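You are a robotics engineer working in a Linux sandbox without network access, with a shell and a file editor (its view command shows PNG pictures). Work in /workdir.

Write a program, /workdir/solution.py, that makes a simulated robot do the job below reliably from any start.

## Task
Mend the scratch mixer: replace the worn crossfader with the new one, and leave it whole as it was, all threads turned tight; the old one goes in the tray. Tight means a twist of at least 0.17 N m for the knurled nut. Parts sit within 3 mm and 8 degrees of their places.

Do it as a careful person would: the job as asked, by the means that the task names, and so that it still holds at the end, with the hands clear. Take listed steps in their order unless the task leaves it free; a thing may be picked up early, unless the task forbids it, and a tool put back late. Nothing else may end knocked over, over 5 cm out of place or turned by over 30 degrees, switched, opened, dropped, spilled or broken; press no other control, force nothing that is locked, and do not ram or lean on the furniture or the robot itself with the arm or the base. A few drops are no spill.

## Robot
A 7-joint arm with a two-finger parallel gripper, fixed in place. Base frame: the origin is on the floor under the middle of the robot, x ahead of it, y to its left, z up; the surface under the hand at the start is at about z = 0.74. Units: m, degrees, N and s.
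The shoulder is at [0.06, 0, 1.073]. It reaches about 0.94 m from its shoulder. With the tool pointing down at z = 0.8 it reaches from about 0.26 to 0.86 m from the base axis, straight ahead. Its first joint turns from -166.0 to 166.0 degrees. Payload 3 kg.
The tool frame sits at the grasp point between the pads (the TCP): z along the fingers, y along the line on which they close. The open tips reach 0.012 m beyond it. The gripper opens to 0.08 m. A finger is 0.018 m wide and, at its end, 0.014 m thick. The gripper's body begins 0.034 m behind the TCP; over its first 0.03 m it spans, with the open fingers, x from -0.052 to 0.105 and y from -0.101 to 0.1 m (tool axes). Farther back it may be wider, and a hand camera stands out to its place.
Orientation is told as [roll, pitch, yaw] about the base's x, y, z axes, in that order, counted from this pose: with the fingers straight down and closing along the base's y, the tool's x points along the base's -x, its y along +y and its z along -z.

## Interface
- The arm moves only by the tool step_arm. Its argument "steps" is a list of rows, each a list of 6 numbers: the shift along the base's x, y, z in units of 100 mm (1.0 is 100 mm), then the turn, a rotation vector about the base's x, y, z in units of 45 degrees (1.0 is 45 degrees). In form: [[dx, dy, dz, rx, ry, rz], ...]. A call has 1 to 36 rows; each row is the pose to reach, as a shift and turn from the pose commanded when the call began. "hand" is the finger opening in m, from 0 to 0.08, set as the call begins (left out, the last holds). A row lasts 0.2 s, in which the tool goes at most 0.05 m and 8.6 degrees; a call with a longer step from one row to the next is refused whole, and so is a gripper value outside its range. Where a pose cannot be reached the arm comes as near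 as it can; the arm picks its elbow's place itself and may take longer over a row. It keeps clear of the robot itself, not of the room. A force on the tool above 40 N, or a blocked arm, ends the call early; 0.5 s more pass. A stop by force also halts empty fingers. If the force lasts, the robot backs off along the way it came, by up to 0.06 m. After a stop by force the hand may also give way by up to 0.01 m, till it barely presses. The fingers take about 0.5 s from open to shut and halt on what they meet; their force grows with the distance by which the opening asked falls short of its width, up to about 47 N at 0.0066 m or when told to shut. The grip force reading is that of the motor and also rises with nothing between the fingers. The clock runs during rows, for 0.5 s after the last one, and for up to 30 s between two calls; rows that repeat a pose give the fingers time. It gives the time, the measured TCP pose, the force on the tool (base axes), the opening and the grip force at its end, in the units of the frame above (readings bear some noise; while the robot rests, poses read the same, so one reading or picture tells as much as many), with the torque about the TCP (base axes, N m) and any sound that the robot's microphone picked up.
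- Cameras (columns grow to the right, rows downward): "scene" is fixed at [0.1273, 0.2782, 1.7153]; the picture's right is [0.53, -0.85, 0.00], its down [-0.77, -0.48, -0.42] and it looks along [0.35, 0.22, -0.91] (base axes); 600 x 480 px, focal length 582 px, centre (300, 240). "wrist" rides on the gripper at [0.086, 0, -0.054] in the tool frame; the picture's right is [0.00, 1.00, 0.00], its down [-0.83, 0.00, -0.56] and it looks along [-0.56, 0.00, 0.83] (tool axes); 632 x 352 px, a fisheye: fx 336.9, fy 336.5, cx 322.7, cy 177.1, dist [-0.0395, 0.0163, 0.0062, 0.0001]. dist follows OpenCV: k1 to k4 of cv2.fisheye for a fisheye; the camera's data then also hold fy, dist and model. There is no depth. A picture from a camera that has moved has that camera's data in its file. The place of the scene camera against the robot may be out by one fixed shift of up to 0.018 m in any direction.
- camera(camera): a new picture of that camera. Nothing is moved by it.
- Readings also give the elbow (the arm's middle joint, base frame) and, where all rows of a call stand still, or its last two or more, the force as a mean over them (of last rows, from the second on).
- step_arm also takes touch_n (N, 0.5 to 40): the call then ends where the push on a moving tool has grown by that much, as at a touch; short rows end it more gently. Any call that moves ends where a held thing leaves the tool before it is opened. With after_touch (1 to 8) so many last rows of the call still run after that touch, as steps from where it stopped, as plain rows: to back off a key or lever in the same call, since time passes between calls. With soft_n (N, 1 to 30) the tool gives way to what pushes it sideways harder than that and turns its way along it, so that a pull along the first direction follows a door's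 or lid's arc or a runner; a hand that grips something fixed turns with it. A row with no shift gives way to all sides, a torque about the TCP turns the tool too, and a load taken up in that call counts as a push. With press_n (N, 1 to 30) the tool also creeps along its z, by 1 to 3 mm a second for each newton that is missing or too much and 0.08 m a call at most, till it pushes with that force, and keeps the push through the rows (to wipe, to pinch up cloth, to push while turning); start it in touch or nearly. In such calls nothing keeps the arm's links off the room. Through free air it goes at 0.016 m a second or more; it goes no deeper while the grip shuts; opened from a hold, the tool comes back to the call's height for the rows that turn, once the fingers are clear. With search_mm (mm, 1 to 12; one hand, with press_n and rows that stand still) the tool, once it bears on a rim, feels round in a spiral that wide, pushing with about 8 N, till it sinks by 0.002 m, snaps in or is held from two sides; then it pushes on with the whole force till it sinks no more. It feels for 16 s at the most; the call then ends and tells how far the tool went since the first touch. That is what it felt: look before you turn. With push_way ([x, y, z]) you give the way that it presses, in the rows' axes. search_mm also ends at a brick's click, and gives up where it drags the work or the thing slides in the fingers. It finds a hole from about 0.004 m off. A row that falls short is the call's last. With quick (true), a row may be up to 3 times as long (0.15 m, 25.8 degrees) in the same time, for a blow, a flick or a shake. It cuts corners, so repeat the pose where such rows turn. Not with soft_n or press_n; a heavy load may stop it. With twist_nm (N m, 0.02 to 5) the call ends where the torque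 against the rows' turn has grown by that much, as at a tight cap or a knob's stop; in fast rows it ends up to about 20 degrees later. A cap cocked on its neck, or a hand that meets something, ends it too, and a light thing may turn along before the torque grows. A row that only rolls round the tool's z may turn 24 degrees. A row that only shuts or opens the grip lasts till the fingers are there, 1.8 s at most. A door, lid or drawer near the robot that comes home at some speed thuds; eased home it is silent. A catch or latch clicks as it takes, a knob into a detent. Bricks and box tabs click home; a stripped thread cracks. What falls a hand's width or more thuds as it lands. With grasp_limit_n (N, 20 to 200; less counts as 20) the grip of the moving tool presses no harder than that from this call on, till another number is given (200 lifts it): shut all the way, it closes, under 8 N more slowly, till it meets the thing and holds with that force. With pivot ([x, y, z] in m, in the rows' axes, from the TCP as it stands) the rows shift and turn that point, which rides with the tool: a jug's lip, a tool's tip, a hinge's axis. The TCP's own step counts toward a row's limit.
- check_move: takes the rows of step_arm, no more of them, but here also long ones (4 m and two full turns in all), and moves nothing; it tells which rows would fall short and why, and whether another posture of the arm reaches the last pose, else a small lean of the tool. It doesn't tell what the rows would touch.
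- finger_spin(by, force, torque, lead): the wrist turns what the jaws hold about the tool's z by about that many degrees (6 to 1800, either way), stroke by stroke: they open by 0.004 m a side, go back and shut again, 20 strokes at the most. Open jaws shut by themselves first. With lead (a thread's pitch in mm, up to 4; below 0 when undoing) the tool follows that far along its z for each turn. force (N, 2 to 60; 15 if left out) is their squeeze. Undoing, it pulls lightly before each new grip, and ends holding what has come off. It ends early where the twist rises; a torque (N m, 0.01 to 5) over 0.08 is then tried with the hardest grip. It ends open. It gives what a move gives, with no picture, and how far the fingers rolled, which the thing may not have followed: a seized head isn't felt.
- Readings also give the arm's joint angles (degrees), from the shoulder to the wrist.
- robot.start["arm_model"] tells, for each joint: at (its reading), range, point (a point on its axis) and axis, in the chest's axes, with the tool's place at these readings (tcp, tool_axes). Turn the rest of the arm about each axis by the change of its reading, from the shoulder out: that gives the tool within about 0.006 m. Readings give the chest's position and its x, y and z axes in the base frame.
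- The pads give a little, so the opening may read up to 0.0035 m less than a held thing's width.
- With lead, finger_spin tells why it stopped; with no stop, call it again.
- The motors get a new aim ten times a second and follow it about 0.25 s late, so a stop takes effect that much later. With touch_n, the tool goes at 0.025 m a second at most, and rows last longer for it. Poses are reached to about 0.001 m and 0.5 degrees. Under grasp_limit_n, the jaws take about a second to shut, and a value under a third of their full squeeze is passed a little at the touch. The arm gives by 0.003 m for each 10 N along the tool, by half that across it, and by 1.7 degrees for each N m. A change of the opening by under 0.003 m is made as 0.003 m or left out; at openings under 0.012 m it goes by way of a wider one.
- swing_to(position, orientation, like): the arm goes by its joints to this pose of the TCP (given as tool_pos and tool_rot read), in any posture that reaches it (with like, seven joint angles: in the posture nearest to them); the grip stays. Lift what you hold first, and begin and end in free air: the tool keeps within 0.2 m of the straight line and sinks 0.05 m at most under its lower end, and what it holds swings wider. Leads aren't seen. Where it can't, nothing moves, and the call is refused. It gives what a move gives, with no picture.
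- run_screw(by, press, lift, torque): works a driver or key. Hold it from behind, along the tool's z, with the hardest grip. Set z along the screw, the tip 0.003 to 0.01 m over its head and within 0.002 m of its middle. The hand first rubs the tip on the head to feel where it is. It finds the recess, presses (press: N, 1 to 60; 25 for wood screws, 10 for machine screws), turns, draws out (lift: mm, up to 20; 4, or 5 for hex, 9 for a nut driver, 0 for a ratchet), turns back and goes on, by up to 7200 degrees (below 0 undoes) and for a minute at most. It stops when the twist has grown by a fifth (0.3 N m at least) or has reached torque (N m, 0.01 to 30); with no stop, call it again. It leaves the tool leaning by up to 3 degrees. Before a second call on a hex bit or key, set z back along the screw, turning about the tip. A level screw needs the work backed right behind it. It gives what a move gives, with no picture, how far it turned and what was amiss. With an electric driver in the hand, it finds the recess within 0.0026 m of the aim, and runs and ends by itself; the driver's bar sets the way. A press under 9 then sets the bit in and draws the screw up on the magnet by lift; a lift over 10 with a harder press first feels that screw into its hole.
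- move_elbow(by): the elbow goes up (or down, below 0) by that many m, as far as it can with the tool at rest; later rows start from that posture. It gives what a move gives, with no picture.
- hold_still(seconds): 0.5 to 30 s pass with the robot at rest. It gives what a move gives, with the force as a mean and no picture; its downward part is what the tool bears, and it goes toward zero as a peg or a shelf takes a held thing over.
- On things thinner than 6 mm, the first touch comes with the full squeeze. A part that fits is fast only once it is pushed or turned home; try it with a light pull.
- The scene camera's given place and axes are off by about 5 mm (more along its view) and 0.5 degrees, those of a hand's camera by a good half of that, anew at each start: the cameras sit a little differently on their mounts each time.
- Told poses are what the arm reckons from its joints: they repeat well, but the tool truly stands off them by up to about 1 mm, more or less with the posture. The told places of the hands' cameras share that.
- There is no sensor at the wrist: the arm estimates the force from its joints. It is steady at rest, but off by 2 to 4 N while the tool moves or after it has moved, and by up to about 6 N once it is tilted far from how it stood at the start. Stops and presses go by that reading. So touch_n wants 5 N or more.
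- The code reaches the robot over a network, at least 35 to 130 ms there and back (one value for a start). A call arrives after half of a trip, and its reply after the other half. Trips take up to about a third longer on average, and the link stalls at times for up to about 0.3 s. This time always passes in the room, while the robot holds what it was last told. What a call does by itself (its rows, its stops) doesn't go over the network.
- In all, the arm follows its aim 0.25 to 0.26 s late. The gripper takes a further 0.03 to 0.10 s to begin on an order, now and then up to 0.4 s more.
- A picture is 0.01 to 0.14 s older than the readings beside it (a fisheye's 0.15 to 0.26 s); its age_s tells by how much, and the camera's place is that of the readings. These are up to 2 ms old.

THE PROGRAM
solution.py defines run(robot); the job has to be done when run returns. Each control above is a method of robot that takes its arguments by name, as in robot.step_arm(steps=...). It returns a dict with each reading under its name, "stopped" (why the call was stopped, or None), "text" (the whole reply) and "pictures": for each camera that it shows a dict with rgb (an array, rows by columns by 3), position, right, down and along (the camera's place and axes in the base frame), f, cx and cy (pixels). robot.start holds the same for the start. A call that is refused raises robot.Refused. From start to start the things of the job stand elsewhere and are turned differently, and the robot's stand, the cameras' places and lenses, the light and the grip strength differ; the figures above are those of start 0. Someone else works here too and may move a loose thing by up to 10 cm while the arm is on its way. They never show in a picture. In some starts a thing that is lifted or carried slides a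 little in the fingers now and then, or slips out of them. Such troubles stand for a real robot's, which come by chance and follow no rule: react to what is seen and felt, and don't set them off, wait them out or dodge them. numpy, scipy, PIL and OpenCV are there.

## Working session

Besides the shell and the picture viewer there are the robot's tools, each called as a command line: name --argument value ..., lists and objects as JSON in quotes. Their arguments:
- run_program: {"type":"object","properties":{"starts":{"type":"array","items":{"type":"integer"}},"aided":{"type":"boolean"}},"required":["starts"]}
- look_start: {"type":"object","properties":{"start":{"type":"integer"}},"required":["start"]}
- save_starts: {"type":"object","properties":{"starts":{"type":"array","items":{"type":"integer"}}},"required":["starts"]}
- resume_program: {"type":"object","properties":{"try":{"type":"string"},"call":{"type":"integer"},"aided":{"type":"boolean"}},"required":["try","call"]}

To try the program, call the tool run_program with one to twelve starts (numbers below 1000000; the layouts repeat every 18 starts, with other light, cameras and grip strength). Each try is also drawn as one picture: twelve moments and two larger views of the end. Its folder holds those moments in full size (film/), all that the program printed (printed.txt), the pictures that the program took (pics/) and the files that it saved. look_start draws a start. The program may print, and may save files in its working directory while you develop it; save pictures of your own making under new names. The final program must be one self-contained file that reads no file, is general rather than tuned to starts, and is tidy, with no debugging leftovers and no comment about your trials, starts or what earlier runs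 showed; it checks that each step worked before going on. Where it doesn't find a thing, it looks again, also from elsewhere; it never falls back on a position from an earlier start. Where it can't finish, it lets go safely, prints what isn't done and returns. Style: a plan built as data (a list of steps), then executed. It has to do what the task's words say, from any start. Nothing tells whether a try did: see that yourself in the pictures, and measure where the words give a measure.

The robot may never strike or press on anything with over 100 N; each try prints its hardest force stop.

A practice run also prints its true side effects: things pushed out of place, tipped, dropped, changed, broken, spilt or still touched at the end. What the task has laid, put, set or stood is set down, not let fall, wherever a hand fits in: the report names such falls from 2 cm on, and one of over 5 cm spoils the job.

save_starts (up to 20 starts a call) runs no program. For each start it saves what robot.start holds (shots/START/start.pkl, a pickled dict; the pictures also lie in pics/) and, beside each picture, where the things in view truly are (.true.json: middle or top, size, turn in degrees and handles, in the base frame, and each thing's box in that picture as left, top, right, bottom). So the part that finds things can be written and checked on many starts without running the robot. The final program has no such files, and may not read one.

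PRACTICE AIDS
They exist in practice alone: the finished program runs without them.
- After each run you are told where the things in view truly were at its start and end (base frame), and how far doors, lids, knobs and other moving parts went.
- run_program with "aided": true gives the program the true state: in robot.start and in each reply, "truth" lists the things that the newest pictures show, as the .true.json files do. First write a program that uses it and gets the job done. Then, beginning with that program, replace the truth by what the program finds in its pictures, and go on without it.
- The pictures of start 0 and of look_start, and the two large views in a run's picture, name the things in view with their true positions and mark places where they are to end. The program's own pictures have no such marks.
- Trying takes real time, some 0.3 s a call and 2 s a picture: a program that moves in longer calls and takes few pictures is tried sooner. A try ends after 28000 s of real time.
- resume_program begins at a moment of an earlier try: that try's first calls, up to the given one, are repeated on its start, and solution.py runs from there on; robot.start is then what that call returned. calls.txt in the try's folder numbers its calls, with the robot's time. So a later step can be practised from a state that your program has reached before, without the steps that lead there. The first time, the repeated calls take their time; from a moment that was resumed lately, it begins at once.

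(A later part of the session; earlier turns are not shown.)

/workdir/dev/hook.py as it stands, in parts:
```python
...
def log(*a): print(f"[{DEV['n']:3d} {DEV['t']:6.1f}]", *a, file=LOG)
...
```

```bash
cd /workdir; python3 - <<'E'
import re
last=None
for l in open('/workdir/runs/025_start18/log.txt'):
    if '=====' in l: print(l.strip())
    m=re.search(r'^\[ *(\d+).*?\[([-\d., ]+)\] \[([-\d., ]+)\].* J ((?:-?\d+ ?){7})',l)
    if m:
        j=[int(x) for x in m.group(4).split()]
        if last is None or abs(j[2]-last[2])>6: print(m.group(1),m.group(2),'|',m.group(3),'|',j); last=j
E
echo; grep -E "^\[ *(8[0-9]|9[0-9]|1[01][0-9]|12[0-4]) .* x[0-9]+ .*\[" runs/024_start18/log.txt | grep -E "x([5-9]|[12][0-9]) +(\{'hand': [0-9.]+\} )?\[" | cut -c1-120
```

```text
[  0    0.0] ===== find the mixer, the tray and the new fader
2 326.4, 437.6, 989.7 | -0.1, 0.0, -11.0 | [42, 0, 16, 131, 0, 48, 69]
8 362.6, 490.8, 889.8 | -0.3, -0.2, 33.8 | [34, 21, 24, 121, -13, 39, 34]
10 369.9, 418.7, 870.8 | 0.1, -0.3, 78.8 | [21, 16, 31, 133, -15, 33, -14]
14 304.5, 243.5, 1089.9 | 0.0, 0.0, 39.0 | [20, -40, 21, 150, 14, 68, -7]
16 388.9, 25.1, 1090.4 | 0.1, -0.1, 3.5 | [-2, -41, 5, 153, 4, 68, -3]
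18 599.1, 39.7, 1089.2 | -0.1, -0.1, 144.0 | [18, -2, -14, 118, 0, 63, -139]
20 525.8, 289.9, 1090.4 | -0.1, 0.1, 168.8 | [31, 0, 0, 116, 0, 64, -136]
22 311.5, 512.3, 1090.1 | 0.1, 0.1, -161.2 | [46, 3, 18, 111, -1, 65, -134]
25 396.6, 521.1, 865.0 | -0.1, 0.0, 97.5 | [54, 28, 3, 111, -2, 40, -38]
28 602.1, 206.8, 865.1 | 0.0, -0.1, 64.1 | [30, 23, -9, 120, 6, 36, -47]
[ 29   39.5] ===== pull off the cap
43 373.3, 209.8, 809.0 | -0.2, 1.1, 60.3 | [55, 8, -18, 158, 9, 13, -32]
[ 44   61.3] ===== undo the right nut
45 359.9, 369.5, 868.8 | -0.4, 0.3, 78.9 | [63, 9, -11, 142, 2, 29, -29]
50 358.1, 369.8, 829.1 | 0.0, 0.1, -34.5 | [85, 17, -31, 141, 22, 24, 69]
51 359.3, 370.1, 829.7 | -0.1, 0.2, -143.7 | [37, 15, 12, 142, -8, 23, -159]
52 358.3, 369.7, 829.3 | -0.2, 0.1, -34.5 | [83, 17, -29, 141, 20, 25, 70]
53 359.4, 370.5, 830.2 | 0.0, 0.1, -143.8 | [35, 15, 13, 141, -9, 23, -158]
54 358.9, 369.5, 830.5 | -0.1, 0.2, -34.6 | [80, 16, -26, 141, 18, 24, 72]
55 359.1, 369.6, 831.0 | -0.1, 0.1, -143.9 | [34, 15, 15, 141, -10, 23, -157]
56 358.5, 369.7, 831.0 | 0.2, -0.1, -34.8 | [81, 16, -27, 141, 18, 24, 72]
57 359.0, 370.0, 831.6 | 0.0, 0.0, -143.8 | [35, 15, 14, 141, -9, 23, -158]
58 358.9, 369.5, 831.7 | 0.1, 0.0, -34.5 | [80, 16, -26, 141, 17, 24, 72]
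59 359.1, 369.7, 832.1 | 0.0, 0.0, -143.9 | [34, 15, 15, 141, -9, 23, -158]
60 358.5, 369.6, 832.5 | 0.2, 0.1, -34.6 | [81, 16, -27, 141, 18, 24, 72]
61 359.4, 369.9, 832.8 | -0.2, 0.1, -143.7 | [35, 14, 14, 142, -8, 23, -159]
62 358.0, 369.7, 832.3 | 0.2, 0.2, -34.6 | [79, 16, -25, 141, 17, 24, 73]
63 359.3, 370.2, 833.0 | 0.1, 0.3, -144.0 | [34, 14, 14, 142, -9, 23, -157]
64 358.2, 369.6, 833.2 | 0.1, -0.1, -34.5 | [78, 15, -25, 141, 16, 24, 74]
65 359.2, 369.8, 833.8 | 0.1, 0.0, -143.8 | [33, 14, 15, 141, -10, 24, -157]
66 358.9, 369.8, 833.6 | 0.1, 0.1, -34.4 | [77, 15, -24, 141, 15, 24, 74]
67 358.6, 370.1, 834.3 | 0.1, 0.0, -144.0 | [33, 14, 16, 141, -10, 24, -157]
68 358.4, 370.3, 834.6 | 0.0, 0.0, -34.7 | [77, 15, -24, 141, 15, 24, 74]
69 358.7, 370.1, 834.5 | 0.2, 0.2, -143.9 | [32, 14, 16, 142, -10, 24, -157]
70 358.7, 369.8, 834.4 | 0.1, -0.1, 90.4 | [54, 14, -2, 142, 2, 23, -40]
75 593.3, 170.6, 811.7 | -0.1, 0.0, 75.1 | [31, 27, -12, 124, 12, 28, -65]
[ 81  152.0] ===== stand the new fader up
86 657.2, 229.9, 821.0 | 0.0, 0.2, 13.3 | [41, 38, -21, 105, 20, 40, -5]
94 394.1, 111.6, 820.7 | 0.1, -0.3, 15.2 | [52, 3, -31, 164, 9, 12, -3]
96 393.4, 110.9, 791.0 | 0.0, 0.0, 14.7 | [46, 11, -20, 161, 28, 8, -16]
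97 393.9, 111.7, 766.0 | 0.0, 0.0, 14.7 | [37, 17, -9, 159, 37, 4, -24]
99 393.6, 111.0, 820.8 | -0.1, 0.0, 14.7 | [55, 3, -34, 164, 9, 13, -2]
102 394.9, 109.0, 865.2 | -0.1, -0.1, 60.6 | [57, -9, -43, 164, -16, 22, -31]
108 394.5, 107.4, 756.4 | 0.3, 52.3, -75.3 | [37, 32, -36, 144, 80, 71, 5]
114 593.4, 169.8, 865.1 | 0.0, 0.0, 61.0 | [46, 22, -28, 124, 18, 36, -55]
117 591.7, 165.3, 820.8 | 0.2, -37.8, 79.8 | [16, 25, -4, 126, 74, 37, -133]
[123  202.2] ===== undo the left nut
124 378.2, 469.7, 868.1 | -0.1, 0.1, 79.1 | [69, 21, -13, 123, 7, 36, -28]
129 377.5, 469.6, 829.5 | 0.3, 0.3, -28.7 | [89, 30, -32, 122, 28, 34, 64]
130 377.9, 470.0, 829.5 | 0.2, 0.4, -138.1 | [42, 26, 13, 123, -11, 31, -157]
131 377.4, 469.6, 829.5 | 0.1, 0.1, -29.1 | [89, 30, -32, 122, 28, 34, 65]
132 377.5, 469.7, 829.9 | 0.2, 0.2, -138.3 | [41, 26, 13, 123, -11, 31, -157]
133 377.9, 469.4, 829.9 | 0.2, 0.2, -28.8 | [89, 30, -32, 122, 28, 34, 65]
134 377.3, 469.5, 830.7 | 0.1, 0.2, -138.4 | [40, 26, 14, 123, -12, 31, -156]
135 377.3, 469.6, 831.2 | 0.3, 0.4, -29.2 | [88, 29, -31, 122, 27, 34, 66]
136 377.6, 469.6, 831.5 | 0.1, 0.3, -138.6 | [41, 25, 13, 123, -11, 31, -157]
137 377.9, 469.2, 831.5 | 0.2, 0.2, -29.0 | [88, 29, -32, 122, 28, 34, 65]
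138 377.4, 469.5, 832.0 | 0.2, 0.3, -138.5 | [41, 25, 13, 123, -11, 31, -157]
139 377.6, 469.0, 832.6 | 0.1, 0.3, -29.2 | [88, 29, -31, 122, 27, 34, 66]
140 377.2, 469.3, 833.0 | 0.2, 0.2, -138.7 | [42, 25, 13, 123, -11, 31, -157]
141 377.9, 469.2, 833.2 | 0.2, 0.3, -29.1 | [88, 29, -32, 122, 27, 34, 65]
142 377.2, 469.6, 833.5 | 0.3, 0.2, -138.6 | [42, 25, 13, 123, -11, 32, -157]
143 376.8, 469.4, 833.7 | 0.3, -0.1, -29.0 | [88, 29, -31, 122, 27, 34, 66]
144 377.5, 469.7, 834.1 | 0.0, 0.3, -138.1 | [41, 25, 13, 123, -11, 31, -158]
145 377.6, 469.2, 834.0 | 0.4, 0.3, -29.0 | [87, 29, -30, 122, 26, 34, 66]
146 377.2, 469.5, 834.4 | 0.3, 0.2, -138.4 | [41, 25, 13, 123, -11, 32, -157]
147 377.5, 469.4, 834.4 | 0.1, 0.3, -29.1 | [88, 29, -31, 122, 27, 34, 66]
148 377.4, 469.8, 834.2 | 0.3, 0.2, -138.2 | [41, 25, 14, 123, -12, 32, -157]
149 377.3, 469.6, 834.4 | 0.2, -0.1, 96.0 | [65, 25, -9, 123, 7, 31, -45]
154 394.1, 131.2, 811.6 | -0.1, 0.2, 60.3 | [51, 6, -26, 162, 13, 11, -48]
156 393.5, 130.5, 781.1 | -0.1, 0.2, 60.3 | [42, 13, -14, 160, 27, 7, -58]
157 393.4, 131.1, 756.6 | 0.4, 0.2, 59.9 | [36, 19, -6, 157, 35, 4, -65]
159 393.4, 131.4, 811.1 | 0.3, 0.1, 59.9 | [51, 6, -26, 162, 15, 12, -49]
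[160  290.2] ===== lift off the cover
161 368.2, 419.0, 865.2 | 0.2, -0.2, 78.9 | [67, 15, -13, 133, 7, 31, -30]
[175  314.6] ===== put the worn fader in the tray
187 467.3, 597.4, 824.4 | -5.7, -2.2, 119.9 | [57, 45, -2, 89, 1, 39, -64]
[195  338.8] ===== plug in the new fader
197 592.8, 169.5, 865.0 | 0.1, -0.1, 61.1 | [38, 21, -20, 125, 13, 35, -52]
200 592.5, 170.6, 823.6 | 0.3, -0.1, -10.0 | [49, 29, -30, 124, 27, 32, 8]
207 367.3, 418.7, 864.9 | -0.2, -0.2, 78.9 | [68, 15, -13, 133, 6, 31, -30]
[216  367.8] ===== put the cover back
218 612.9, 273.5, 859.8 | 0.2, 0.0, 24.0 | [49, 30, -24, 112, 19, 41, -10]
221 613.0, 271.0, 807.5 | -0.2, 0.2, 120.2 | [31, 34, -5, 112, 5, 33, -97]
[236  395.8] ===== do the left nut up tight
238 391.6, 130.5, 863.7 | 0.0, -0.1, 63.2 | [42, -6, -22, 164, -6, 22, -37]
243 392.2, 129.7, 790.1 | 0.5, 0.2, 64.3 | [40, 11, -14, 161, 20, 8, -57]
244 392.6, 129.9, 755.6 | 0.5, 0.2, 64.3 | [31, 19, -3, 158, 27, 2, -63]
247 392.2, 129.7, 810.6 | 0.5, 0.2, 64.7 | [44, 6, -20, 162, 11, 12, -51]
248 376.6, 470.4, 869.3 | -0.2, -0.1, 79.4 | [63, 20, -7, 123, 4, 35, -26]
253 376.1, 469.8, 833.0 | 0.6, -0.2, -28.3 | [83, 27, -26, 123, 21, 32, 69]
254 377.2, 468.1, 833.6 | 0.8, 0.0, -137.9 | [34, 26, 20, 123, -18, 33, -153]
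255 376.0, 469.5, 833.1 | 0.6, 0.1, -28.7 | [81, 27, -24, 123, 21, 32, 70]
256 377.3, 468.0, 833.1 | 0.6, -0.1, -138.1 | [33, 26, 21, 123, -19, 33, -152]
257 376.5, 469.5, 832.5 | 0.6, -0.2, -28.8 | [80, 27, -23, 123, 20, 32, 71]
258 376.4, 468.5, 831.6 | 0.8, 0.0, -138.1 | [32, 27, 22, 123, -20, 33, -152]
259 376.3, 469.3, 831.3 | 0.5, -0.3, -28.9 | [80, 27, -23, 123, 20, 32, 71]
260 377.2, 467.9, 831.6 | 0.5, 0.0, -138.1 | [32, 27, 23, 123, -20, 33, -151]
261 376.4, 469.2, 831.3 | 0.6, -0.1, -28.7 | [80, 27, -23, 123, 20, 32, 71]
262 377.0, 468.0, 830.6 | 0.7, 0.0, -138.0 | [32, 27, 23, 123, -20, 33, -151]
263 376.6, 469.2, 830.3 | 0.4, 0.1, -29.0 | [80, 27, -23, 123, 20, 32, 70]
264 376.8, 468.6, 830.2 | 0.5, -0.2, -138.0 | [32, 27, 22, 123, -20, 33, -152]
265 376.7, 469.1, 829.6 | 0.5, 0.1, -29.0 | [80, 27, -23, 123, 20, 32, 70]
266 377.3, 467.4, 829.5 | 0.7, 0.1, -137.8 | [31, 27, 23, 123, -21, 33, -151]
267 376.7, 469.2, 829.2 | 0.6, -0.1, -29.0 | [80, 27, -23, 123, 20, 31, 70]
268 376.5, 468.3, 829.4 | 0.7, 0.2, -138.0 | [32, 27, 23, 123, -21, 32, -151]
269 376.8, 469.0, 829.1 | 0.4, -0.2, -29.1 | [80, 27, -23, 123, 20, 32, 71]
270 377.2, 468.1, 828.3 | 0.4, -0.2, -138.1 | [31, 27, 23, 123, -20, 33, -151]
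271 377.6, 468.4, 829.2 | 0.5, 0.0, -28.8 | [79, 27, -23, 123, 20, 31, 70]
272 376.7, 468.4, 828.5 | 0.5, 0.0, 96.9 | [55, 25, 0, 123, 0, 31, -41]
279 377.3, 468.5, 829.2 | 0.2, 0.2, -138.4 | [31, 27, 23, 123, -20, 32, -151]
280 378.1, 468.3, 829.0 | 0.0, -0.1, -28.9 | [78, 27, -21, 123, 18, 32, 72]
281 377.1, 469.0, 829.0 | -0.2, 0.1, -138.5 | [30, 27, 24, 123, -20, 32, -151]
282 377.2, 468.9, 829.1 | 0.0, 0.0, -29.0 | [78, 27, -21, 123, 18, 32, 72]
283 377.5, 468.8, 829.3 | 0.1, 0.1, -138.1 | [30, 28, 24, 123, -21, 33, -151]
284 378.3, 468.4, 829.3 | 0.0, -0.1, -29.1 | [79, 27, -22, 123, 19, 32, 71]
285 376.9, 468.7, 828.9 | -0.1, 0.3, 96.7 | [55, 25, 0, 123, -1, 31, -39]
[291  518.2] ===== do the right nut up tight
293 593.5, 169.5, 864.4 | 0.0, -0.1, 61.3 | [31, 20, -13, 125, 8, 34, -49]
303 358.6, 368.5, 868.9 | 0.1, -0.1, 79.5 | [51, 8, 0, 142, 0, 28, -28]
307 358.6, 368.6, 833.5 | 0.0, 0.1, -34.3 | [74, 15, -21, 141, 13, 24, 75]
308 358.8, 368.8, 834.5 | 0.0, 0.1, -143.7 | [28, 15, 20, 142, -13, 24, -155]
309 358.7, 368.5, 834.0 | -0.3, -0.1, -34.2 | [72, 15, -20, 141, 12, 24, 76]
310 358.4, 369.5, 833.8 | 0.1, 0.1, -143.7 | [29, 15, 20, 142, -13, 24, -155]
311 358.7, 368.8, 833.2 | -0.1, 0.2, -34.7 | [73, 15, -20, 141, 13, 24, 75]
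312 358.8, 369.0, 833.0 | -0.3, 0.1, -143.9 | [29, 15, 19, 142, -11, 23, -156]
313 359.1, 368.5, 832.2 | -0.2, 0.2, -34.4 | [74, 15, -22, 141, 14, 24, 74]
314 358.8, 369.1, 832.5 | 0.0, 0.2, -143.7 | [27, 15, 21, 142, -13, 24, -155]
315 358.4, 368.8, 832.0 | 0.0, 0.2, -34.4 | [74, 15, -21, 141, 14, 24, 75]
316 358.3, 369.2, 831.3 | 0.1, -0.1, -143.5 | [27, 15, 21, 141, -14, 24, -155]
317 358.4, 368.8, 831.0 | -0.1, 0.0, -34.4 | [74, 15, -21, 141, 14, 24, 75]
318 358.0, 369.6, 831.2 | -0.1, 0.2, -143.7 | [29, 15, 19, 142, -13, 23, -155]
319 358.3, 368.9, 830.8 | -0.1, 0.2, -34.8 | [74, 15, -21, 141, 14, 24, 75]
320 359.3, 369.1, 830.2 | -0.1, -0.1, -143.7 | [28, 15, 20, 141, -13, 23, -155]
321 358.5, 368.8, 829.8 | -0.2, -0.1, -34.4 | [74, 16, -21, 141, 14, 24, 75]
322 358.3, 369.6, 829.3 | -0.1, -0.1, -143.6 | [29, 15, 19, 141, -12, 23, -156]
323 358.2, 368.7, 829.2 | -0.2, 0.0, -34.2 | [74, 16, -21, 141, 14, 24, 74]
324 358.8, 368.9, 828.9 | -0.2, 0.2, -143.7 | [28, 16, 20, 142, -13, 23, -155]
325 358.8, 368.0, 828.7 | -0.1, 0.2, -34.7 | [74, 16, -21, 141, 15, 24, 74]
326 359.3, 369.0, 829.1 | 0.1, 0.1, 91.1 | [52, 14, -1, 142, 0, 23, -40]
333 357.1, 368.3, 829.0 | -0.1, 0.0, -143.9 | [27, 16, 21, 142, -14, 23, -154]
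334 357.7, 368.7, 829.3 | 0.0, 0.0, -34.3 | [73, 15, -20, 142, 14, 23, 75]
335 357.1, 369.1, 829.1 | 0.0, 0.0, -143.7 | [27, 16, 21, 142, -14, 23, -155]
336 357.8, 368.5, 829.3 | 0.0, 0.0, -34.2 | [74, 15, -21, 142, 14, 23, 75]
337 356.9, 369.1, 828.6 | -0.2, 0.0, -143.9 | [27, 16, 21, 142, -14, 23, -154]
338 357.9, 368.4, 828.9 | 0.0, 0.2, -34.6 | [74, 16, -21, 142, 14, 23, 74]
339 357.0, 368.1, 828.7 | -0.4, 0.0, 91.3 | [49, 14, 1, 142, -1, 22, -38]
[345  633.0] ===== push the cap on
347 373.5, 208.9, 864.9 | 0.0, -0.1, 74.3 | [43, -3, -9, 160, -1, 22, -39]
353 374.5, 210.7, 754.4 | -0.1, -0.1, 60.3 | [38, 20, -1, 156, 10, 3, -34]
[365  655.5] ===== take the hand away

[ 80  156.3]    x5  [374.1, 150.5, 811.0] [0.1, -0.1, 89.7] F [-1.8, -2.1, -0.4] gap 44.4 
[ 83  158.8]    x8 {'hand': 0.08} [601.3, 208.2, 864.8] [0.3, 0.3, 63.9] F [-2.2, -1.5, 0.3] gap 79.4 
[ 86  163.3]    x8 {'hand': 0.04} [658.0, 229.3, 821.0] [-0.2, 0.0, 13.0] F [-1.6, -0.3, -0.1] gap 39.5 
[ 92  170.6]    x5  [656.5, 229.3, 820.1] [0.0, 0.1, 13.0] F [-0.6, -1.1, -1.5] gap 12.9 
[ 94  175.0]    x16  [433.9, 110.6, 820.5] [0.1, -0.1, 15.2] F [-1.6, -0.4, -0.1] gap 12.9 
[ 99  181.3]    x5  [433.6, 110.8, 820.9] [0.1, 0.0, 14.7] F [-1.9, -1.2, -0.2] gap 40.3 
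[102  183.4]    x6 {'hand': 0.08} [436.1, 108.2, 865.2] [0.0, -0.1, 59.1] F [-1.1, -1.4, 0.4] gap 80.1 
[105  187.7]    x14 {'hand': 0.08} [436.3, 107.2, 811.9] [-0.1, 52.1, -75.5] F [0.7, -1.0, 1.1] gap 80.1 
[111  194.4]    x5  [434.5, 106.4, 812.0] [-0.1, 52.0, -75.0] F [1.0, -2.3, -0.6] gap 73.5 
[114  199.3]    x21  [373.6, 150.6, 864.7] [-0.1, -0.1, 66.7] F [-0.7, -2.0, 0.4] gap 73.5 
[117  203.5]    x13  [376.5, 144.9, 820.4] [-0.2, -37.8, 110.1] F [0.8, -2.4, -0.5] gap 73.5 
[122  209.8]    x5  [377.0, 142.2, 821.3] [-0.3, -38.4, 110.2] F [-0.5, -2.3, 0.1] gap 80.1 
[124  213.4]    x9 {'hand': 0.08} [381.3, 469.5, 869.1] [0.0, -0.1, 78.4] F [-0.8, -1.6, -1.1] gap 80.1 
```

```bash
cd /workdir; ls; wc -l src/*; cat build.sh; cat src/a_head* src/e_arm*
```

```text
build.sh
dev
old
pics
runs
shots
solution.py
src
start0
  100 src/a_head.py
  150 src/b_shapes.py
  321 src/c_eye.py
  103 src/d_bench.py
  147 src/e_arm.py
  102 src/f_parts.py
  265 src/g_shop.py
  149 src/h_hand.py
  213 src/i_job.py
 1550 total
#!/bin/bash
cd /workdir
if [ "$1" = final ]; then cat src/[a-z]_*.py > solution.py; else cat src/[a-z]_*.py dev/hook.py $1 > solution.py; fi
python3 -c "import ast;ast.parse(open('solution.py').read())" && wc -l solution.py
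"""Replace the worn crossfader of a scratch mixer and put the mixer together again.

Things are found by fitting models of them to the pictures. The job is the list PLAN at the
end of the file; every step looks first, checks its own result and is tried again if need be.
Lengths are in metres and angles in degrees, except in the part drawings (millimetres).
A pose is a 4 x 4 matrix in the base frame.
"""
import copy
from collections import namedtuple

import cv2
import numpy as np
from scipy import ndimage
from scipy.spatial.transform import Rotation

TABLE_Z = 0.74
UP = np.array([0.0, 0.0, 1.0])


# ------------------------------------------------------------------ poses

def shift(x=0.0, y=0.0, z=0.0):
    pose = np.eye(4)
    pose[:3, 3] = x, y, z
    return pose


def turn(x=0.0, y=0.0, z=0.0):
    """The pose that turns by this rotation vector."""
    pose = np.eye(4)
    pose[:3, :3] = Rotation.from_rotvec([x, y, z], degrees=True).as_matrix()
    return pose


def inverse(pose):
    return np.linalg.inv(pose)


def apply(pose, points):
    return np.asarray(points) @ pose[:3, :3].T + pose[:3, 3]


def place_of(pose):
    return pose[..., :3, 3].copy()


def turn_between(first, second):
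    """The rotation vector, in base axes, that takes the first pose's axes to the second's."""
    return Rotation.from_matrix(second[:3, :3] @ first[:3, :3].T).as_rotvec(degrees=True)


def angle_between(first, second):
    return np.degrees(np.arccos(np.clip(np.dot(unit(first), unit(second)), -1, 1)))


def nudged(pose, change):
    """The pose shifted and turned about its own origin, both in base axes."""
    result = turn(*change[3:]) @ pose
    result[:3, 3] = pose[:3, 3] + change[:3]
    return result


def unit(vectors):
    vectors = np.asarray(vectors, float)
    return vectors / np.maximum(np.linalg.norm(vectors, axis=-1, keepdims=True), 1e-12)


def bearing(vector):
    return np.degrees(np.arctan2(vector[..., 1], vector[..., 0]))


def heading(angle):
    return np.array([np.cos(np.radians(angle)), np.sin(np.radians(angle)), 0.0])


def wrap(angle, period=360.0):
    return (angle + period / 2) % period - period / 2


def apart(first, second):
    """The level distance between two places."""
    return np.linalg.norm(np.asarray(first)[..., :2] - np.asarray(second)[..., :2], axis=-1)


def radius_of(place):
    return apart(place, (0, 0))


def raised(pose, by):
    return shift(z=by) @ pose


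def at_least(pose, level):
    return raised(pose, max(0.0, level - pose[2, 3]))


def spun(pose, angle):
    """The pose turned about the upright through its own origin."""
    return nudged(pose, [0, 0, 0, 0, 0, angle])



# ------------------------------------------------------------------ moving

DOWN = turn(y=180)
MIDDLE_YAW = 45  # the middle of the last joint's range, counted from the outward direction
CRUISE_Z = TABLE_Z + 0.125
TOUCH = 7


class Setback(Exception):
    """Something did not work out; the step may work when it is begun afresh."""


def tool_at(place, yaw, lean=0.0):
    """A tool pose. A lean above 0 turns the camera upward, one below 0 toward the table."""
    return shift(*place) @ turn(z=yaw) @ DOWN @ turn(y=lean)


def wind_of(tool):
    """How far the last joint is from the middle of its range."""
    return wrap(bearing(tool[..., :3, 1]) - 90 - bearing(place_of(tool)) - MIDDLE_YAW)


def yaw_of(tool):
    """The tool's yaw as the last joint reaches it, not wrapped."""
    return bearing(place_of(tool)) + MIDDLE_YAW + wind_of(tool)


def path(start, goal, step, swing):
    """Poses from start to goal, about step and swing apart, bending round the robot's base."""
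    first, change = yaw_of(start), yaw_of(goal) - yaw_of(start)
    tilted = turn(z=-first) @ start
    tilt = turn_between(tilted, turn(z=-first - change) @ goal)
    way = place_of(goal) - place_of(start)
    count = max(np.linalg.norm(way) / step, (abs(change) + np.linalg.norm(tilt)) / swing)
    nearest, poses = min(0.38, radius_of(place_of(start)), radius_of(place_of(goal))), []
    for part in np.linspace(0, 1, int(count) + 2)[1:]:
        pose = turn(z=first + part * change) @ turn(*(part * tilt)) @ tilted
        pose[:3, 3] = place_of(start) + part * way
        pose[:2, 3] *= max(1.0, nearest / radius_of(place_of(pose)))
        poses.append(pose)
    return poses


def rows_for(start, poses):
    rows, before = [], np.zeros(3)
    for pose in poses:
        rotation = turn_between(start, pose)
        if np.linalg.norm(rotation - before) > 180:
            rotation -= 360 * unit(rotation)
        rows.append(np.r_[10 * (place_of(pose) - place_of(start)), rotation / 45].tolist())
        before = rotation
    return rows


class Arm:
    """The robot's controls in terms of tool poses. The aim is the pose last commanded."""

    def __init__(self, robot):
        self.robot = robot
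        self.shoulder = np.add(robot.start["chest position"], robot.start["arm_model"]["point"][1])
        self.load = None
        self.note(robot.start)

    def note(self, reply, aim=None):
        """Take in the readings, and notice if the load has gone."""
        roll, pitch, yaw = reply["tool_rot"]
        self.pose = shift(*reply["tool_pos"]) @ turn(z=yaw) @ turn(y=pitch) @ turn(x=roll) @ DOWN
        self.gap, self.text = reply["finger_gap"], reply["text"]
        arrived = not reply["stopped"] and "out of reach" not in self.text
        self.aim = aim if arrived and aim is not None else self.pose
        if self.load and self.gap < self.load.grip.width - 0.004:
            raise Setback(f"the {self.unload().name} slipped out of the fingers")
        return arrived

    def unload(self):
        part, self.load = self.load, None
        part.pose = self.pose @ part.hold
        return part

    def follow(self, poses, **options):
        """Go through the poses; tells whether nothing cut the move short."""
        for first in range(0, len(poses), 36):
            batch = poses[first:first + 36]
            reply = self.robot.step_arm(steps=rows_for(self.aim, batch), **options)
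            if not self.note(reply, batch[-1]):
                return False
        return True

    def route(self, goal, step, swing):
        """The way to a pose over everything low, with a halt at each corner."""
        stops = [self.aim, at_least(self.aim, CRUISE_Z), at_least(goal, CRUISE_Z), goal]
        if apart(place_of(self.aim), place_of(goal)) < 0.015 \
                and np.linalg.norm(turn_between(self.aim, goal)) < 15:
            stops = [self.aim, goal]
        poses = []
        for start, end in zip(stops, stops[1:]):
            if not np.allclose(start, end):
                poses += path(start, end, step, swing) + [end]
        return poses or [goal]

    def can_reach(self, goal):
        rows = rows_for(self.aim, self.route(goal, 0.15, 40))
        return "fall short" not in self.robot.check_move(steps=rows)["text"]

    def travel(self, goal, **options):
        step, swing = (0.03, 12) if self.load else (0.055, 18)
        if not self.follow(self.route(goal, step, swing), quick=True, **options):
            raise Setback("the arm did not get where it was sent")
        error = np.r_[place_of(self.pose) - place_of(goal), turn_between(goal, self.pose)]
        self.aim = nudged(goal, error / 2)

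    def feel(self, goal, touch=TOUCH):
        """Go straight and slowly to a pose; tells whether something was met on the way."""
        start = self.aim
        if self.follow(path(start, goal, 0.003, 5), touch_n=touch):
            return False
        if "on the row's line" in self.text:
            way = unit(place_of(goal) - place_of(start))
            self.aim = shift(*way * (way @ (place_of(self.pose) - place_of(start)))) @ start
        return True

    def rise(self, by):
        goal = raised(self.aim, by)
        return self.follow(path(self.aim, goal, 0.015, 5) + [goal])

    def press(self, force, **options):
        rows = rows_for(self.aim, [self.aim] * 5)
        self.note(self.robot.step_arm(steps=rows, press_n=force, push_way=[0, 0, -1], **options))

    def fingers(self, opening, force=200):
        self.follow([self.aim], hand=opening, grasp_limit_n=force)

    def roll(self, wind, opening, rise=0.0):
        """Set the fingers, then roll the tool to a wind."""
        goal = raised(spun(self.aim, wind - wind_of(self.aim)), rise)
        poses = [self.aim] + path(self.aim, goal, 0.01, 23.5)
        self.follow(poses, hand=opening, grasp_limit_n=200, quick=True)

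    def takes_twist(self, torque):
        """Turn what is between the fingers slowly clockwise; tells whether it resists so much."""
        self.fingers(0)
        return not self.follow(path(self.aim, spun(self.aim, -45), 0.01, 3), twist_nm=torque)

    def picture(self, camera):
        return self.robot.camera(camera=camera)["pictures"][camera]
```

```bash
cd /workdir; cat src/f_parts* src/g_shop*
```

```text
# ------------------------------------------------------------------ the things of the job

UPRIGHT, LEANING, ON_SIDE, ON_TOP = np.eye(4), turn(x=47), turn(x=90), turn(x=180)
ON_BROAD_SIDE = ON_SIDE @ turn(z=90)
HALF_TURN, FULL_TURN = range(0, 180, 20), range(0, 360, 20)
MIXER_TOP, COVER_TOP, TRAY_FLOOR, NUT_HEIGHT = 0.055, 0.073, 0.004, 0.015

# A grip: the tool's pose in the part's frame, the part's width, the opening before, the force,
# and the tilt in which the part is put down with it.
Grip = namedtuple("Grip", "frame width opening force down")
# A rest: a tilt, the turns in which it looks unlike, the grips from above that move the part,
# and the leaning grip that tips it toward standing upright.
Rest = namedtuple("Rest", "tilt yaws grips tipping")
# A fit: the part's pose on the mixer, how far above that it first meets it, and its push.
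Fit = namedtuple("Fit", "seat entry push")


def grip_on(down, y, z, yaw, width, lean=0, force=40):
    """A grip, given in millimetres from the origin of the part as it is put down."""
    frame = inverse(down) @ tool_at((0, y / 1000, z / 1000), yaw, lean)
    return Grip(frame, width / 1000, min(width / 1000 + 0.021, 0.08), force, down)


def both_ways(down, y, z, yaw, width):
    return [grip_on(down, y, z, yaw + half, width) for half in (0, 180)]


def fader_rests():
    tipping = grip_on(UPRIGHT, 6, 11, -90, 73.5, lean=-38)
    across = [grip._replace(opening=0.04) for grip in both_ways(ON_SIDE, -7, 15, 0, 13.5)]
    return [Rest(UPRIGHT, HALF_TURN, [grip_on(UPRIGHT, 0, 14, 180, 21.5, force=45)], None),
            Rest(LEANING, FULL_TURN, both_ways(LEANING, -5, 9, 90, 73.5), tipping),
            Rest(ON_SIDE, FULL_TURN, across + both_ways(ON_SIDE, -7, 8, 90, 73.5), tipping)]


def nut_rests():
    return [Rest(UPRIGHT, [0], [grip_on(UPRIGHT, 0, 16, 180, 24)], None),
            Rest(LEANING, FULL_TURN, both_ways(LEANING, -7, 11, 90, 24),
                 grip_on(UPRIGHT, 0, 16, -90, 24, lean=-15)),
            Rest(ON_SIDE, FULL_TURN, both_ways(ON_SIDE, -10, 3, 90, 24),
                 grip_on(UPRIGHT, 6.5, 17.5, -90, 24, lean=-34)),
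            Rest(ON_TOP, [0], both_ways(ON_TOP, 0, 0, 90, 24),
                 grip_on(ON_SIDE, 3.5, 5.5, -90, 24, lean=-34))]


def cap_rests():
    return [Rest(UPRIGHT, HALF_TURN, [grip_on(UPRIGHT, 0, 14, 90, 14.7, force=35)], None),
            Rest(ON_SIDE, FULL_TURN, both_ways(ON_SIDE, -6, 5, 90, 14.7),
                 grip_on(UPRIGHT, 6.5, 17.5, -90, 14.7, lean=-34)),
            Rest(ON_BROAD_SIDE, FULL_TURN, both_ways(ON_BROAD_SIDE, -8, 7, 90, 23.5),
                 grip_on(turn(z=90), 11, 17.5, -90, 23.5, lean=-34))]


class Part:
    """A thing, the ways in which it can rest (upright first), and what is known of it.

    It is seated on the mixer, or held (hold is its pose in the tool frame), or loose at pose.
    A close look has to score more than sure to count as a sight of it.
    """

    def __init__(self, name, shape, colour, rests, fit=None, seated=True, sure=0.53):
        self.name, self.shape, self.colour, self.rests = name, shape, colour, rests
        self.fit, self.seated, self.sure = fit, seated, sure
        self.top_grip = rests[0].grips[0] if fit else None
        self.pose = self.hold = self.grip = None

    def placed(self):
        return self.shape.at(self.pose)

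    def is_nut(self):
        return self.name.endswith("nut")

    def rest_like(self, pose):
        return max(self.rests, key=lambda rest: rest.tilt[2, :3] @ pose[2, :3])

    def upright(self):
        return self.pose[2, 2] > 0.9

    def held_well(self):
        """Tells whether it sits in the fingers as it has to for going onto the mixer."""
        slide = self.hold @ self.top_grip.frame
        return (self.grip is self.top_grip and np.linalg.norm(place_of(slide)) < 0.006
                and angle_between(slide[:3, 2], UP) < 8)


def make_parts():
    fader_fit = Fit(shift(z=MIXER_TOP), 0.010, 26)
    parts = [
        Part("cap", draw_cap(), "grey", cap_rests(), Fit(shift(z=0.075), 0.010, 15)),
        Part("cover", draw_cover(), "red",
             [Rest(UPRIGHT, HALF_TURN, [grip_on(UPRIGHT, 0, 15, 180, 39.5)], None)],
             Fit(shift(z=MIXER_TOP), 0.028, 8)),
        Part("worn fader", draw_fader("rust", "any"), "rust", fader_rests(), fader_fit, sure=0.42),
        Part("new fader", draw_fader("steel", "board"), "grey", fader_rests(), fader_fit, False),
        Part("tray", draw_tray(), "yellow", [Rest(UPRIGHT, HALF_TURN, [], None)], None, False, 0.35),
    ]
    parts += [Part(f"{side} nut", draw_nut(), "grey", nut_rests(),
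                   Fit(shift(x, 0, COVER_TOP), 0.010, 6))
              for side, x in (("left", -0.051), ("right", 0.051))]
    return {part.name: part for part in parts}


# ------------------------------------------------------------------ knowing where things are

# Tool places and yaws in the mixer's frame from which the hand camera's mounting is worked out.
CLOSE_UPS = [((0.07, -0.02, 0.15), 45), ((0.0, 0.0, 0.125), 90),
             ((-0.07, -0.02, 0.15), 135), ((0.0, 0.0, 0.13), 180)]
NEAREST, FARTHEST = 0.3, 0.95  # the distances from the robot between which things are sought
EXPECTED, UNLIKELY = 0.07, -0.1  # added to the score of a pose that is as expected, or askew
GROUNDS = {"table": 0.0, "yellow": TRAY_FLOOR, "black": MIXER_TOP, "red": COVER_TOP}


def overview(azimuth, from_behind=False):
    radius, yaw = (0.6, azimuth + 140) if from_behind else (0.39, azimuth)
    return tool_at(radius * heading(azimuth) + (TABLE_Z + 0.35) * UP, yaw)


class Workshop:
    """The arm, the mixer, the parts and the room around them."""

    def __init__(self, robot):
        self.arm = Arm(robot)
        self.parts = make_parts()
        self.trim = np.eye(4)
        self.mixer = self.bench = self.snag = None

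    def look(self, tool=None, wide_open=False, **options):
        """A view from the hand camera, from this pose if one is given."""
        if wide_open and not self.arm.load:
            options["hand"] = 0.08
        if tool is not None:
            self.arm.travel(tool, **options)
        view = View(self.arm.picture("wrist"), self.trim,
                    draw_fingers(self.arm.gap).at(self.arm.pose))
        part = self.arm.load
        if part is None:
            return view
        self.see_hold(part, view)
        return view.behind(part.shape.at(self.arm.pose @ part.hold))

    def see_hold(self, part, view):
        """Note how a part now sits in the fingers; tells whether it is seen there."""
        tool = self.arm.pose

        def fitted(x, z, pitch, leeway=1.0):
            return edge_fit([view], part.shape, tool @ shift(x, 0, z) @ turn(y=pitch) @ part.hold,
                            leeway * np.array([0.004, 0.0007, 0.004, 1, 6, 1]), axes=tool[:3, :3])

        best = max((fitted(0, z, 0) for z in (0, 0.004)), key=support_of)
        if support_of(best) < 0.6:
            best = max((fitted(x, z, pitch) for x in (-0.006, 0, 0.006) for z in (-0.004, 0.003, 0.01)
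                        for pitch in (-15, 0, 15)), key=support_of)
        seen, support = inverse(tool) @ best[0], support_of(best)
        moved = np.linalg.norm(place_of(seen) - place_of(part.hold)) > 0.0015 \
            or np.linalg.norm(turn_between(part.hold, seen)) > 3
        if moved and support > max(0.5, support_of(fitted(0, 0, 0, 0.03)) + 0.04):
            part.hold = seen
        return support > 0.5

    def assembly(self, without=None):
        return Shape.join(draw_mixer(), *[part.shape.at(part.fit.seat) for part in
                                          self.parts.values() if part.seated and part is not without])

    def loose(self, without=None):
        return [part for part in self.parts.values() if part.pose is not None
                and not part.seated and part not in (without, self.arm.load)]

    def seat_of(self, part):
        return self.mixer @ part.fit.seat

    def find_mixer(self):
        """Pick the mixer out in a wide view, and make sure of it from above."""
        shape, ahead = self.assembly(), bearing(place_of(self.arm.pose))
        for side in (None, 0, 40, -40, 80, -80):
            view = View(self.arm.picture("scene")) if side is None \
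                else self.look(overview(ahead + side))
            found = hunt(view, shape, [(UPRIGHT, range(0, 360, 15))], "black", "table",
                         TABLE_Z, 0.4 * heading(ahead), 0.7)
            score, pose = max(found, key=score_of, default=(0, None))
            if score > 0.4:
                view = self.look(pose @ tool_at((0, -0.04, 0.25), 90))
                score, pose = recognise(view, shape, [pose], "table", 0.04)
                if score > 0.4:
                    self.mixer = pose
                    return view
        raise Setback("the mixer is not to be found")

    def track_mixer(self, view):
        pose, support, _ = edge_fit([view], self.assembly(), self.mixer, (0.003, 0.003, 0, 0, 0, 1))
        if support < 0.45:
            self.find_mixer()
            raise Setback("the mixer was not where it had been")
        self.mixer = pose

    def calibrate(self, views):
        views = views + [self.look(self.mixer @ tool_at(*close_up)) for close_up in CLOSE_UPS]
        mixer, support, trim = edge_fit(views, self.assembly(), self.mixer, FLAT,
                                        (8, 6, 4, 3, 2, 1, 0.7, 0.7), trim=np.eye(4))
        if support < 0.55:
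            raise Setback("the views of the mixer do not agree")
        self.mixer, self.trim = mixer, trim
        return views

    def map_bench(self, views=()):
        """Map what stands on the table; the things of the job are kept apart from the map."""
        ahead = bearing(place_of(self.mixer))
        wide = [self.look(overview(ahead + side)) for side in (25, -10, -45)]
        wide += [self.look(overview(ahead + side, True)) for side in (-45, -20, 10)]
        self.bench = Bench(wide + list(views), 0.4 * heading(ahead))
        for shape in self.things():
            self.bench.forget(shape)
        return wide

    def things(self, without=None):
        return [self.assembly(without).at(self.mixer)] + [part.placed() for part in self.loose(without)]

    def grounds_at(self, part, places):
        """The colour of what a part would rest on at each place; empty beyond the table."""
        cover, tray = self.parts["cover"], self.parts["tray"]
        grounds = np.where(self.bench.table, "table", "").astype("U6")
        if tray.pose is not None and part is not tray:
            grounds[self.bench.patch(tray.placed().corners)] = "yellow"
        grounds[self.bench.patch(apply(self.mixer, draw_mixer().corners))] = "black"
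        if cover.seated:
            grounds[self.bench.patch(apply(self.seat_of(cover), cover.shape.corners))] = "red"
        return grounds[tuple(np.moveaxis(self.bench.cells(places), -1, 0))]

    def ground_under(self, part, pose):
        return str(self.grounds_at(part, apply(pose, part.shape.middle())))

    def sightings(self, part, view, near, reach):
        """The scores and poses with which a view may show the part, the likeliest first."""
        taken = [place_of(other.pose) for other in self.loose(part) if other.colour == part.colour]
        taken += [place_of(self.seat_of(other)) for other in self.parts.values() if other.seated]
        controls, found = apply(self.mixer, CONTROLS), []
        for ground, level in GROUNDS.items():
            hunted = hunt(view, part.shape, part.rests, part.colour, ground, TABLE_Z + level, near,
                          reach, lambda places: self.grounds_at(part, places) == ground)
            found += [(score, pose) for score, pose in hunted
                      if score > 0.6 * part.sure and self.ground_under(part, pose) == ground
                      and all(apart(place_of(pose), place) > 0.012 for place in taken)
                      and apart(apply(pose, part.shape.middle()), controls).min() > 0.022]
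        return sorted(found, key=score_of, reverse=True)

    def shows(self, view, part, others=()):
        """Tells whether the part is about where it was, or as otherwise sighted; notes where."""
        found = list(others)
        if part.pose is not None:
            ground = self.ground_under(part, part.pose) or "table"
            score, pose = recognise(view, part.shape, [part.pose], ground, 0.015)
            found.append((score + EXPECTED, pose))
        score, pose = max(found, key=score_of, default=(0, None))
        if score <= part.sure:
            return False
        if part.pose is not None and pose[2, 2] > 0.9 and pose[:3, 0] @ part.pose[:3, 0] < 0:
            pose = pose @ turn(z=180)
        part.pose = pose
        return True

    def look_at(self, place, level, sides=(0, 45, -45, 90, -90, 135)):
        """A view of a place from the handiest pose at this level, else from where the hand is."""
        outward, back = heading(bearing(place)), 0.45 * (level - CRUISE_Z)
        tools = [tool_at([*(place - back * heading(yaw) + out * outward)[:2], level], yaw)
                 for out in (0, -0.06, 0.04, -0.12) for yaw in bearing(place) + np.array(sides)]
        costs = self.awkwardness(tools, 0.08) + 0.01 * np.arange(len(tools))
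        index = self.first_in_reach(tools, costs, 3 * BUMP)
        return self.look(None if index is None else tools[index], wide_open=True)

    def confirm(self, part, pose):
        """Look closely for a part at a pose or right beside it."""
        place = apply(pose, part.shape.middle())
        if not NEAREST < radius_of(place) < FARTHEST:
            return False
        view = self.look_at(place, CRUISE_Z)
        found = self.sightings(part, view, place, 0.05)
        if found and part.fit:
            _, flat = found[0]
            score, pose = propped(view, part.shape, flat, self.ground_under(part, flat))
            found.append((score + UNLIKELY, pose))
        return self.shows(view, part, found)

    def searches(self, part):
        """Wider and wider views, each with the place and the reach of a search in it."""
        if part.pose is not None:
            near = place_of(part.pose)
            for sides in (0, 30, -30), (90, 120, -90):
                yield self.look_at(near, TABLE_Z + 0.2, sides), near, 0.2
        for azimuth in bearing(place_of(self.mixer)) + np.array([-10, 25, 55, -45, -75]):
            yield self.look(overview(azimuth), wide_open=True), 0.6 * heading(azimuth), 0.4

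    def locate(self, part):
        """Find a loose part: where it was, then around there, then all over the bench."""
        if part.pose is not None:
            near_seat = part.fit and apart(place_of(part.pose), place_of(self.seat_of(part))) < 0.03
            if near_seat and self.on_seat(part) or self.confirm(part, part.pose):
                return
        tried = []
        for search in self.searches(part):
            for _, pose in self.sightings(part, *search)[:2]:
                if all(apart(place_of(pose), place) > 0.02 for place in tried):
                    tried.append(place_of(pose))
                    if self.confirm(part, pose):
                        return
        raise Setback(f"the {part.name} is not to be found")

    def in_tray(self, part):
        """See whether the tray's floor shows a good patch of the part's colour."""
        tray = self.parts["tray"]
        view = self.look_at(place_of(tray.pose), CRUISE_Z)
        floor = np.broadcast_arrays(np.linspace(-58, 58, 30)[:, None], np.linspace(-43, 43, 22), 12)
        pixels = view.project(apply(tray.pose, np.stack(floor, -1) / 1000))
        return ((view.sample(view.match(part.colour), pixels) > 0.5).mean() > 0.06
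                and (view.sample(view.match(tray.colour), pixels) > 0.5).mean() > 0.3)

    def over_seat(self, part):
        """Look at the mixer from above a part's seat, and note where it stands now."""
        tool = at_least(raised(self.seat_of(part) @ part.top_grip.frame, 0.04), CRUISE_Z)
        view = self.look(tool, wide_open=True)
        self.track_mixer(view)
        return view

    def standoff(self, part, view):
        """How far a part stands above its seat; a lot if it is not seen there."""
        seat = self.seat_of(part)
        view = view.behind(self.assembly(part).at(self.mixer))
        tries = [edge_fit([view], part.shape, raised(seat, height), (5e-4, 5e-4, 0.004, 0, 0, 0))
                 for height in np.arange(0, part.fit.entry + 0.002, 0.004)]
        pose, support, _ = max(tries, key=support_of)
        return pose[2, 3] - seat[2, 3] if support > 0.5 else np.inf

    def on_seat(self, part):
        """See whether a part is on its seat, home or not."""
        height = self.standoff(part, self.over_seat(part))
        part.seated = height < 0.04
        if part.seated or part.pose is None:
            part.pose = raised(self.seat_of(part), height if 0.002 < height < 0.04 else 0)
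        return part.seated

    def note_snag(self):
        """Fingers that are stopped twice at one place have found something that the map lacks."""
        place = place_of(self.arm.pose)
        if self.snag is not None and apart(self.snag, place) < 0.01:
            points = apply(self.arm.pose, underside(self.arm.gap))
            self.bench.block(points[points[:, 2] < TABLE_Z + 0.03])
        self.snag = place

    def awkwardness(self, tools, opening, without=None, more=np.zeros((0, 3))):
        """For each tool pose, a cost for crowding and strain; more points may ride along."""
        tools = np.asarray(tools)
        heights = self.bench.with_things(self.things(without))
        points = np.concatenate([hand_points(tools, opening), carried(tools, more)], axis=1)
        stretch = np.linalg.norm(carried(tools, WRIST[None])[:, 0] - self.arm.shoulder, axis=1)
        wind = abs(wind_of(tools))
        leaning_along = abs((tools[:, :2, 2] * unit(tools[:, :2, 3])).sum(1))
        return (self.bench.crowding(heights, points) + 40 * np.maximum(stretch - 0.77, 0)
                + np.maximum(wind - 135, 0) / 30 + wind / 2000 + 0.5 * leaning_along ** 2)

    def first_in_reach(self, tools, costs, limit=np.inf):
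        """Which of the tool poses in reach costs least; None if none keeps to a given limit."""
        for index in np.argsort(costs)[:25]:
            if costs[index] < limit and self.arm.can_reach(tools[index]):
                return index
        if limit == np.inf:
            raise Setback("no pose is in reach")
        return None
```

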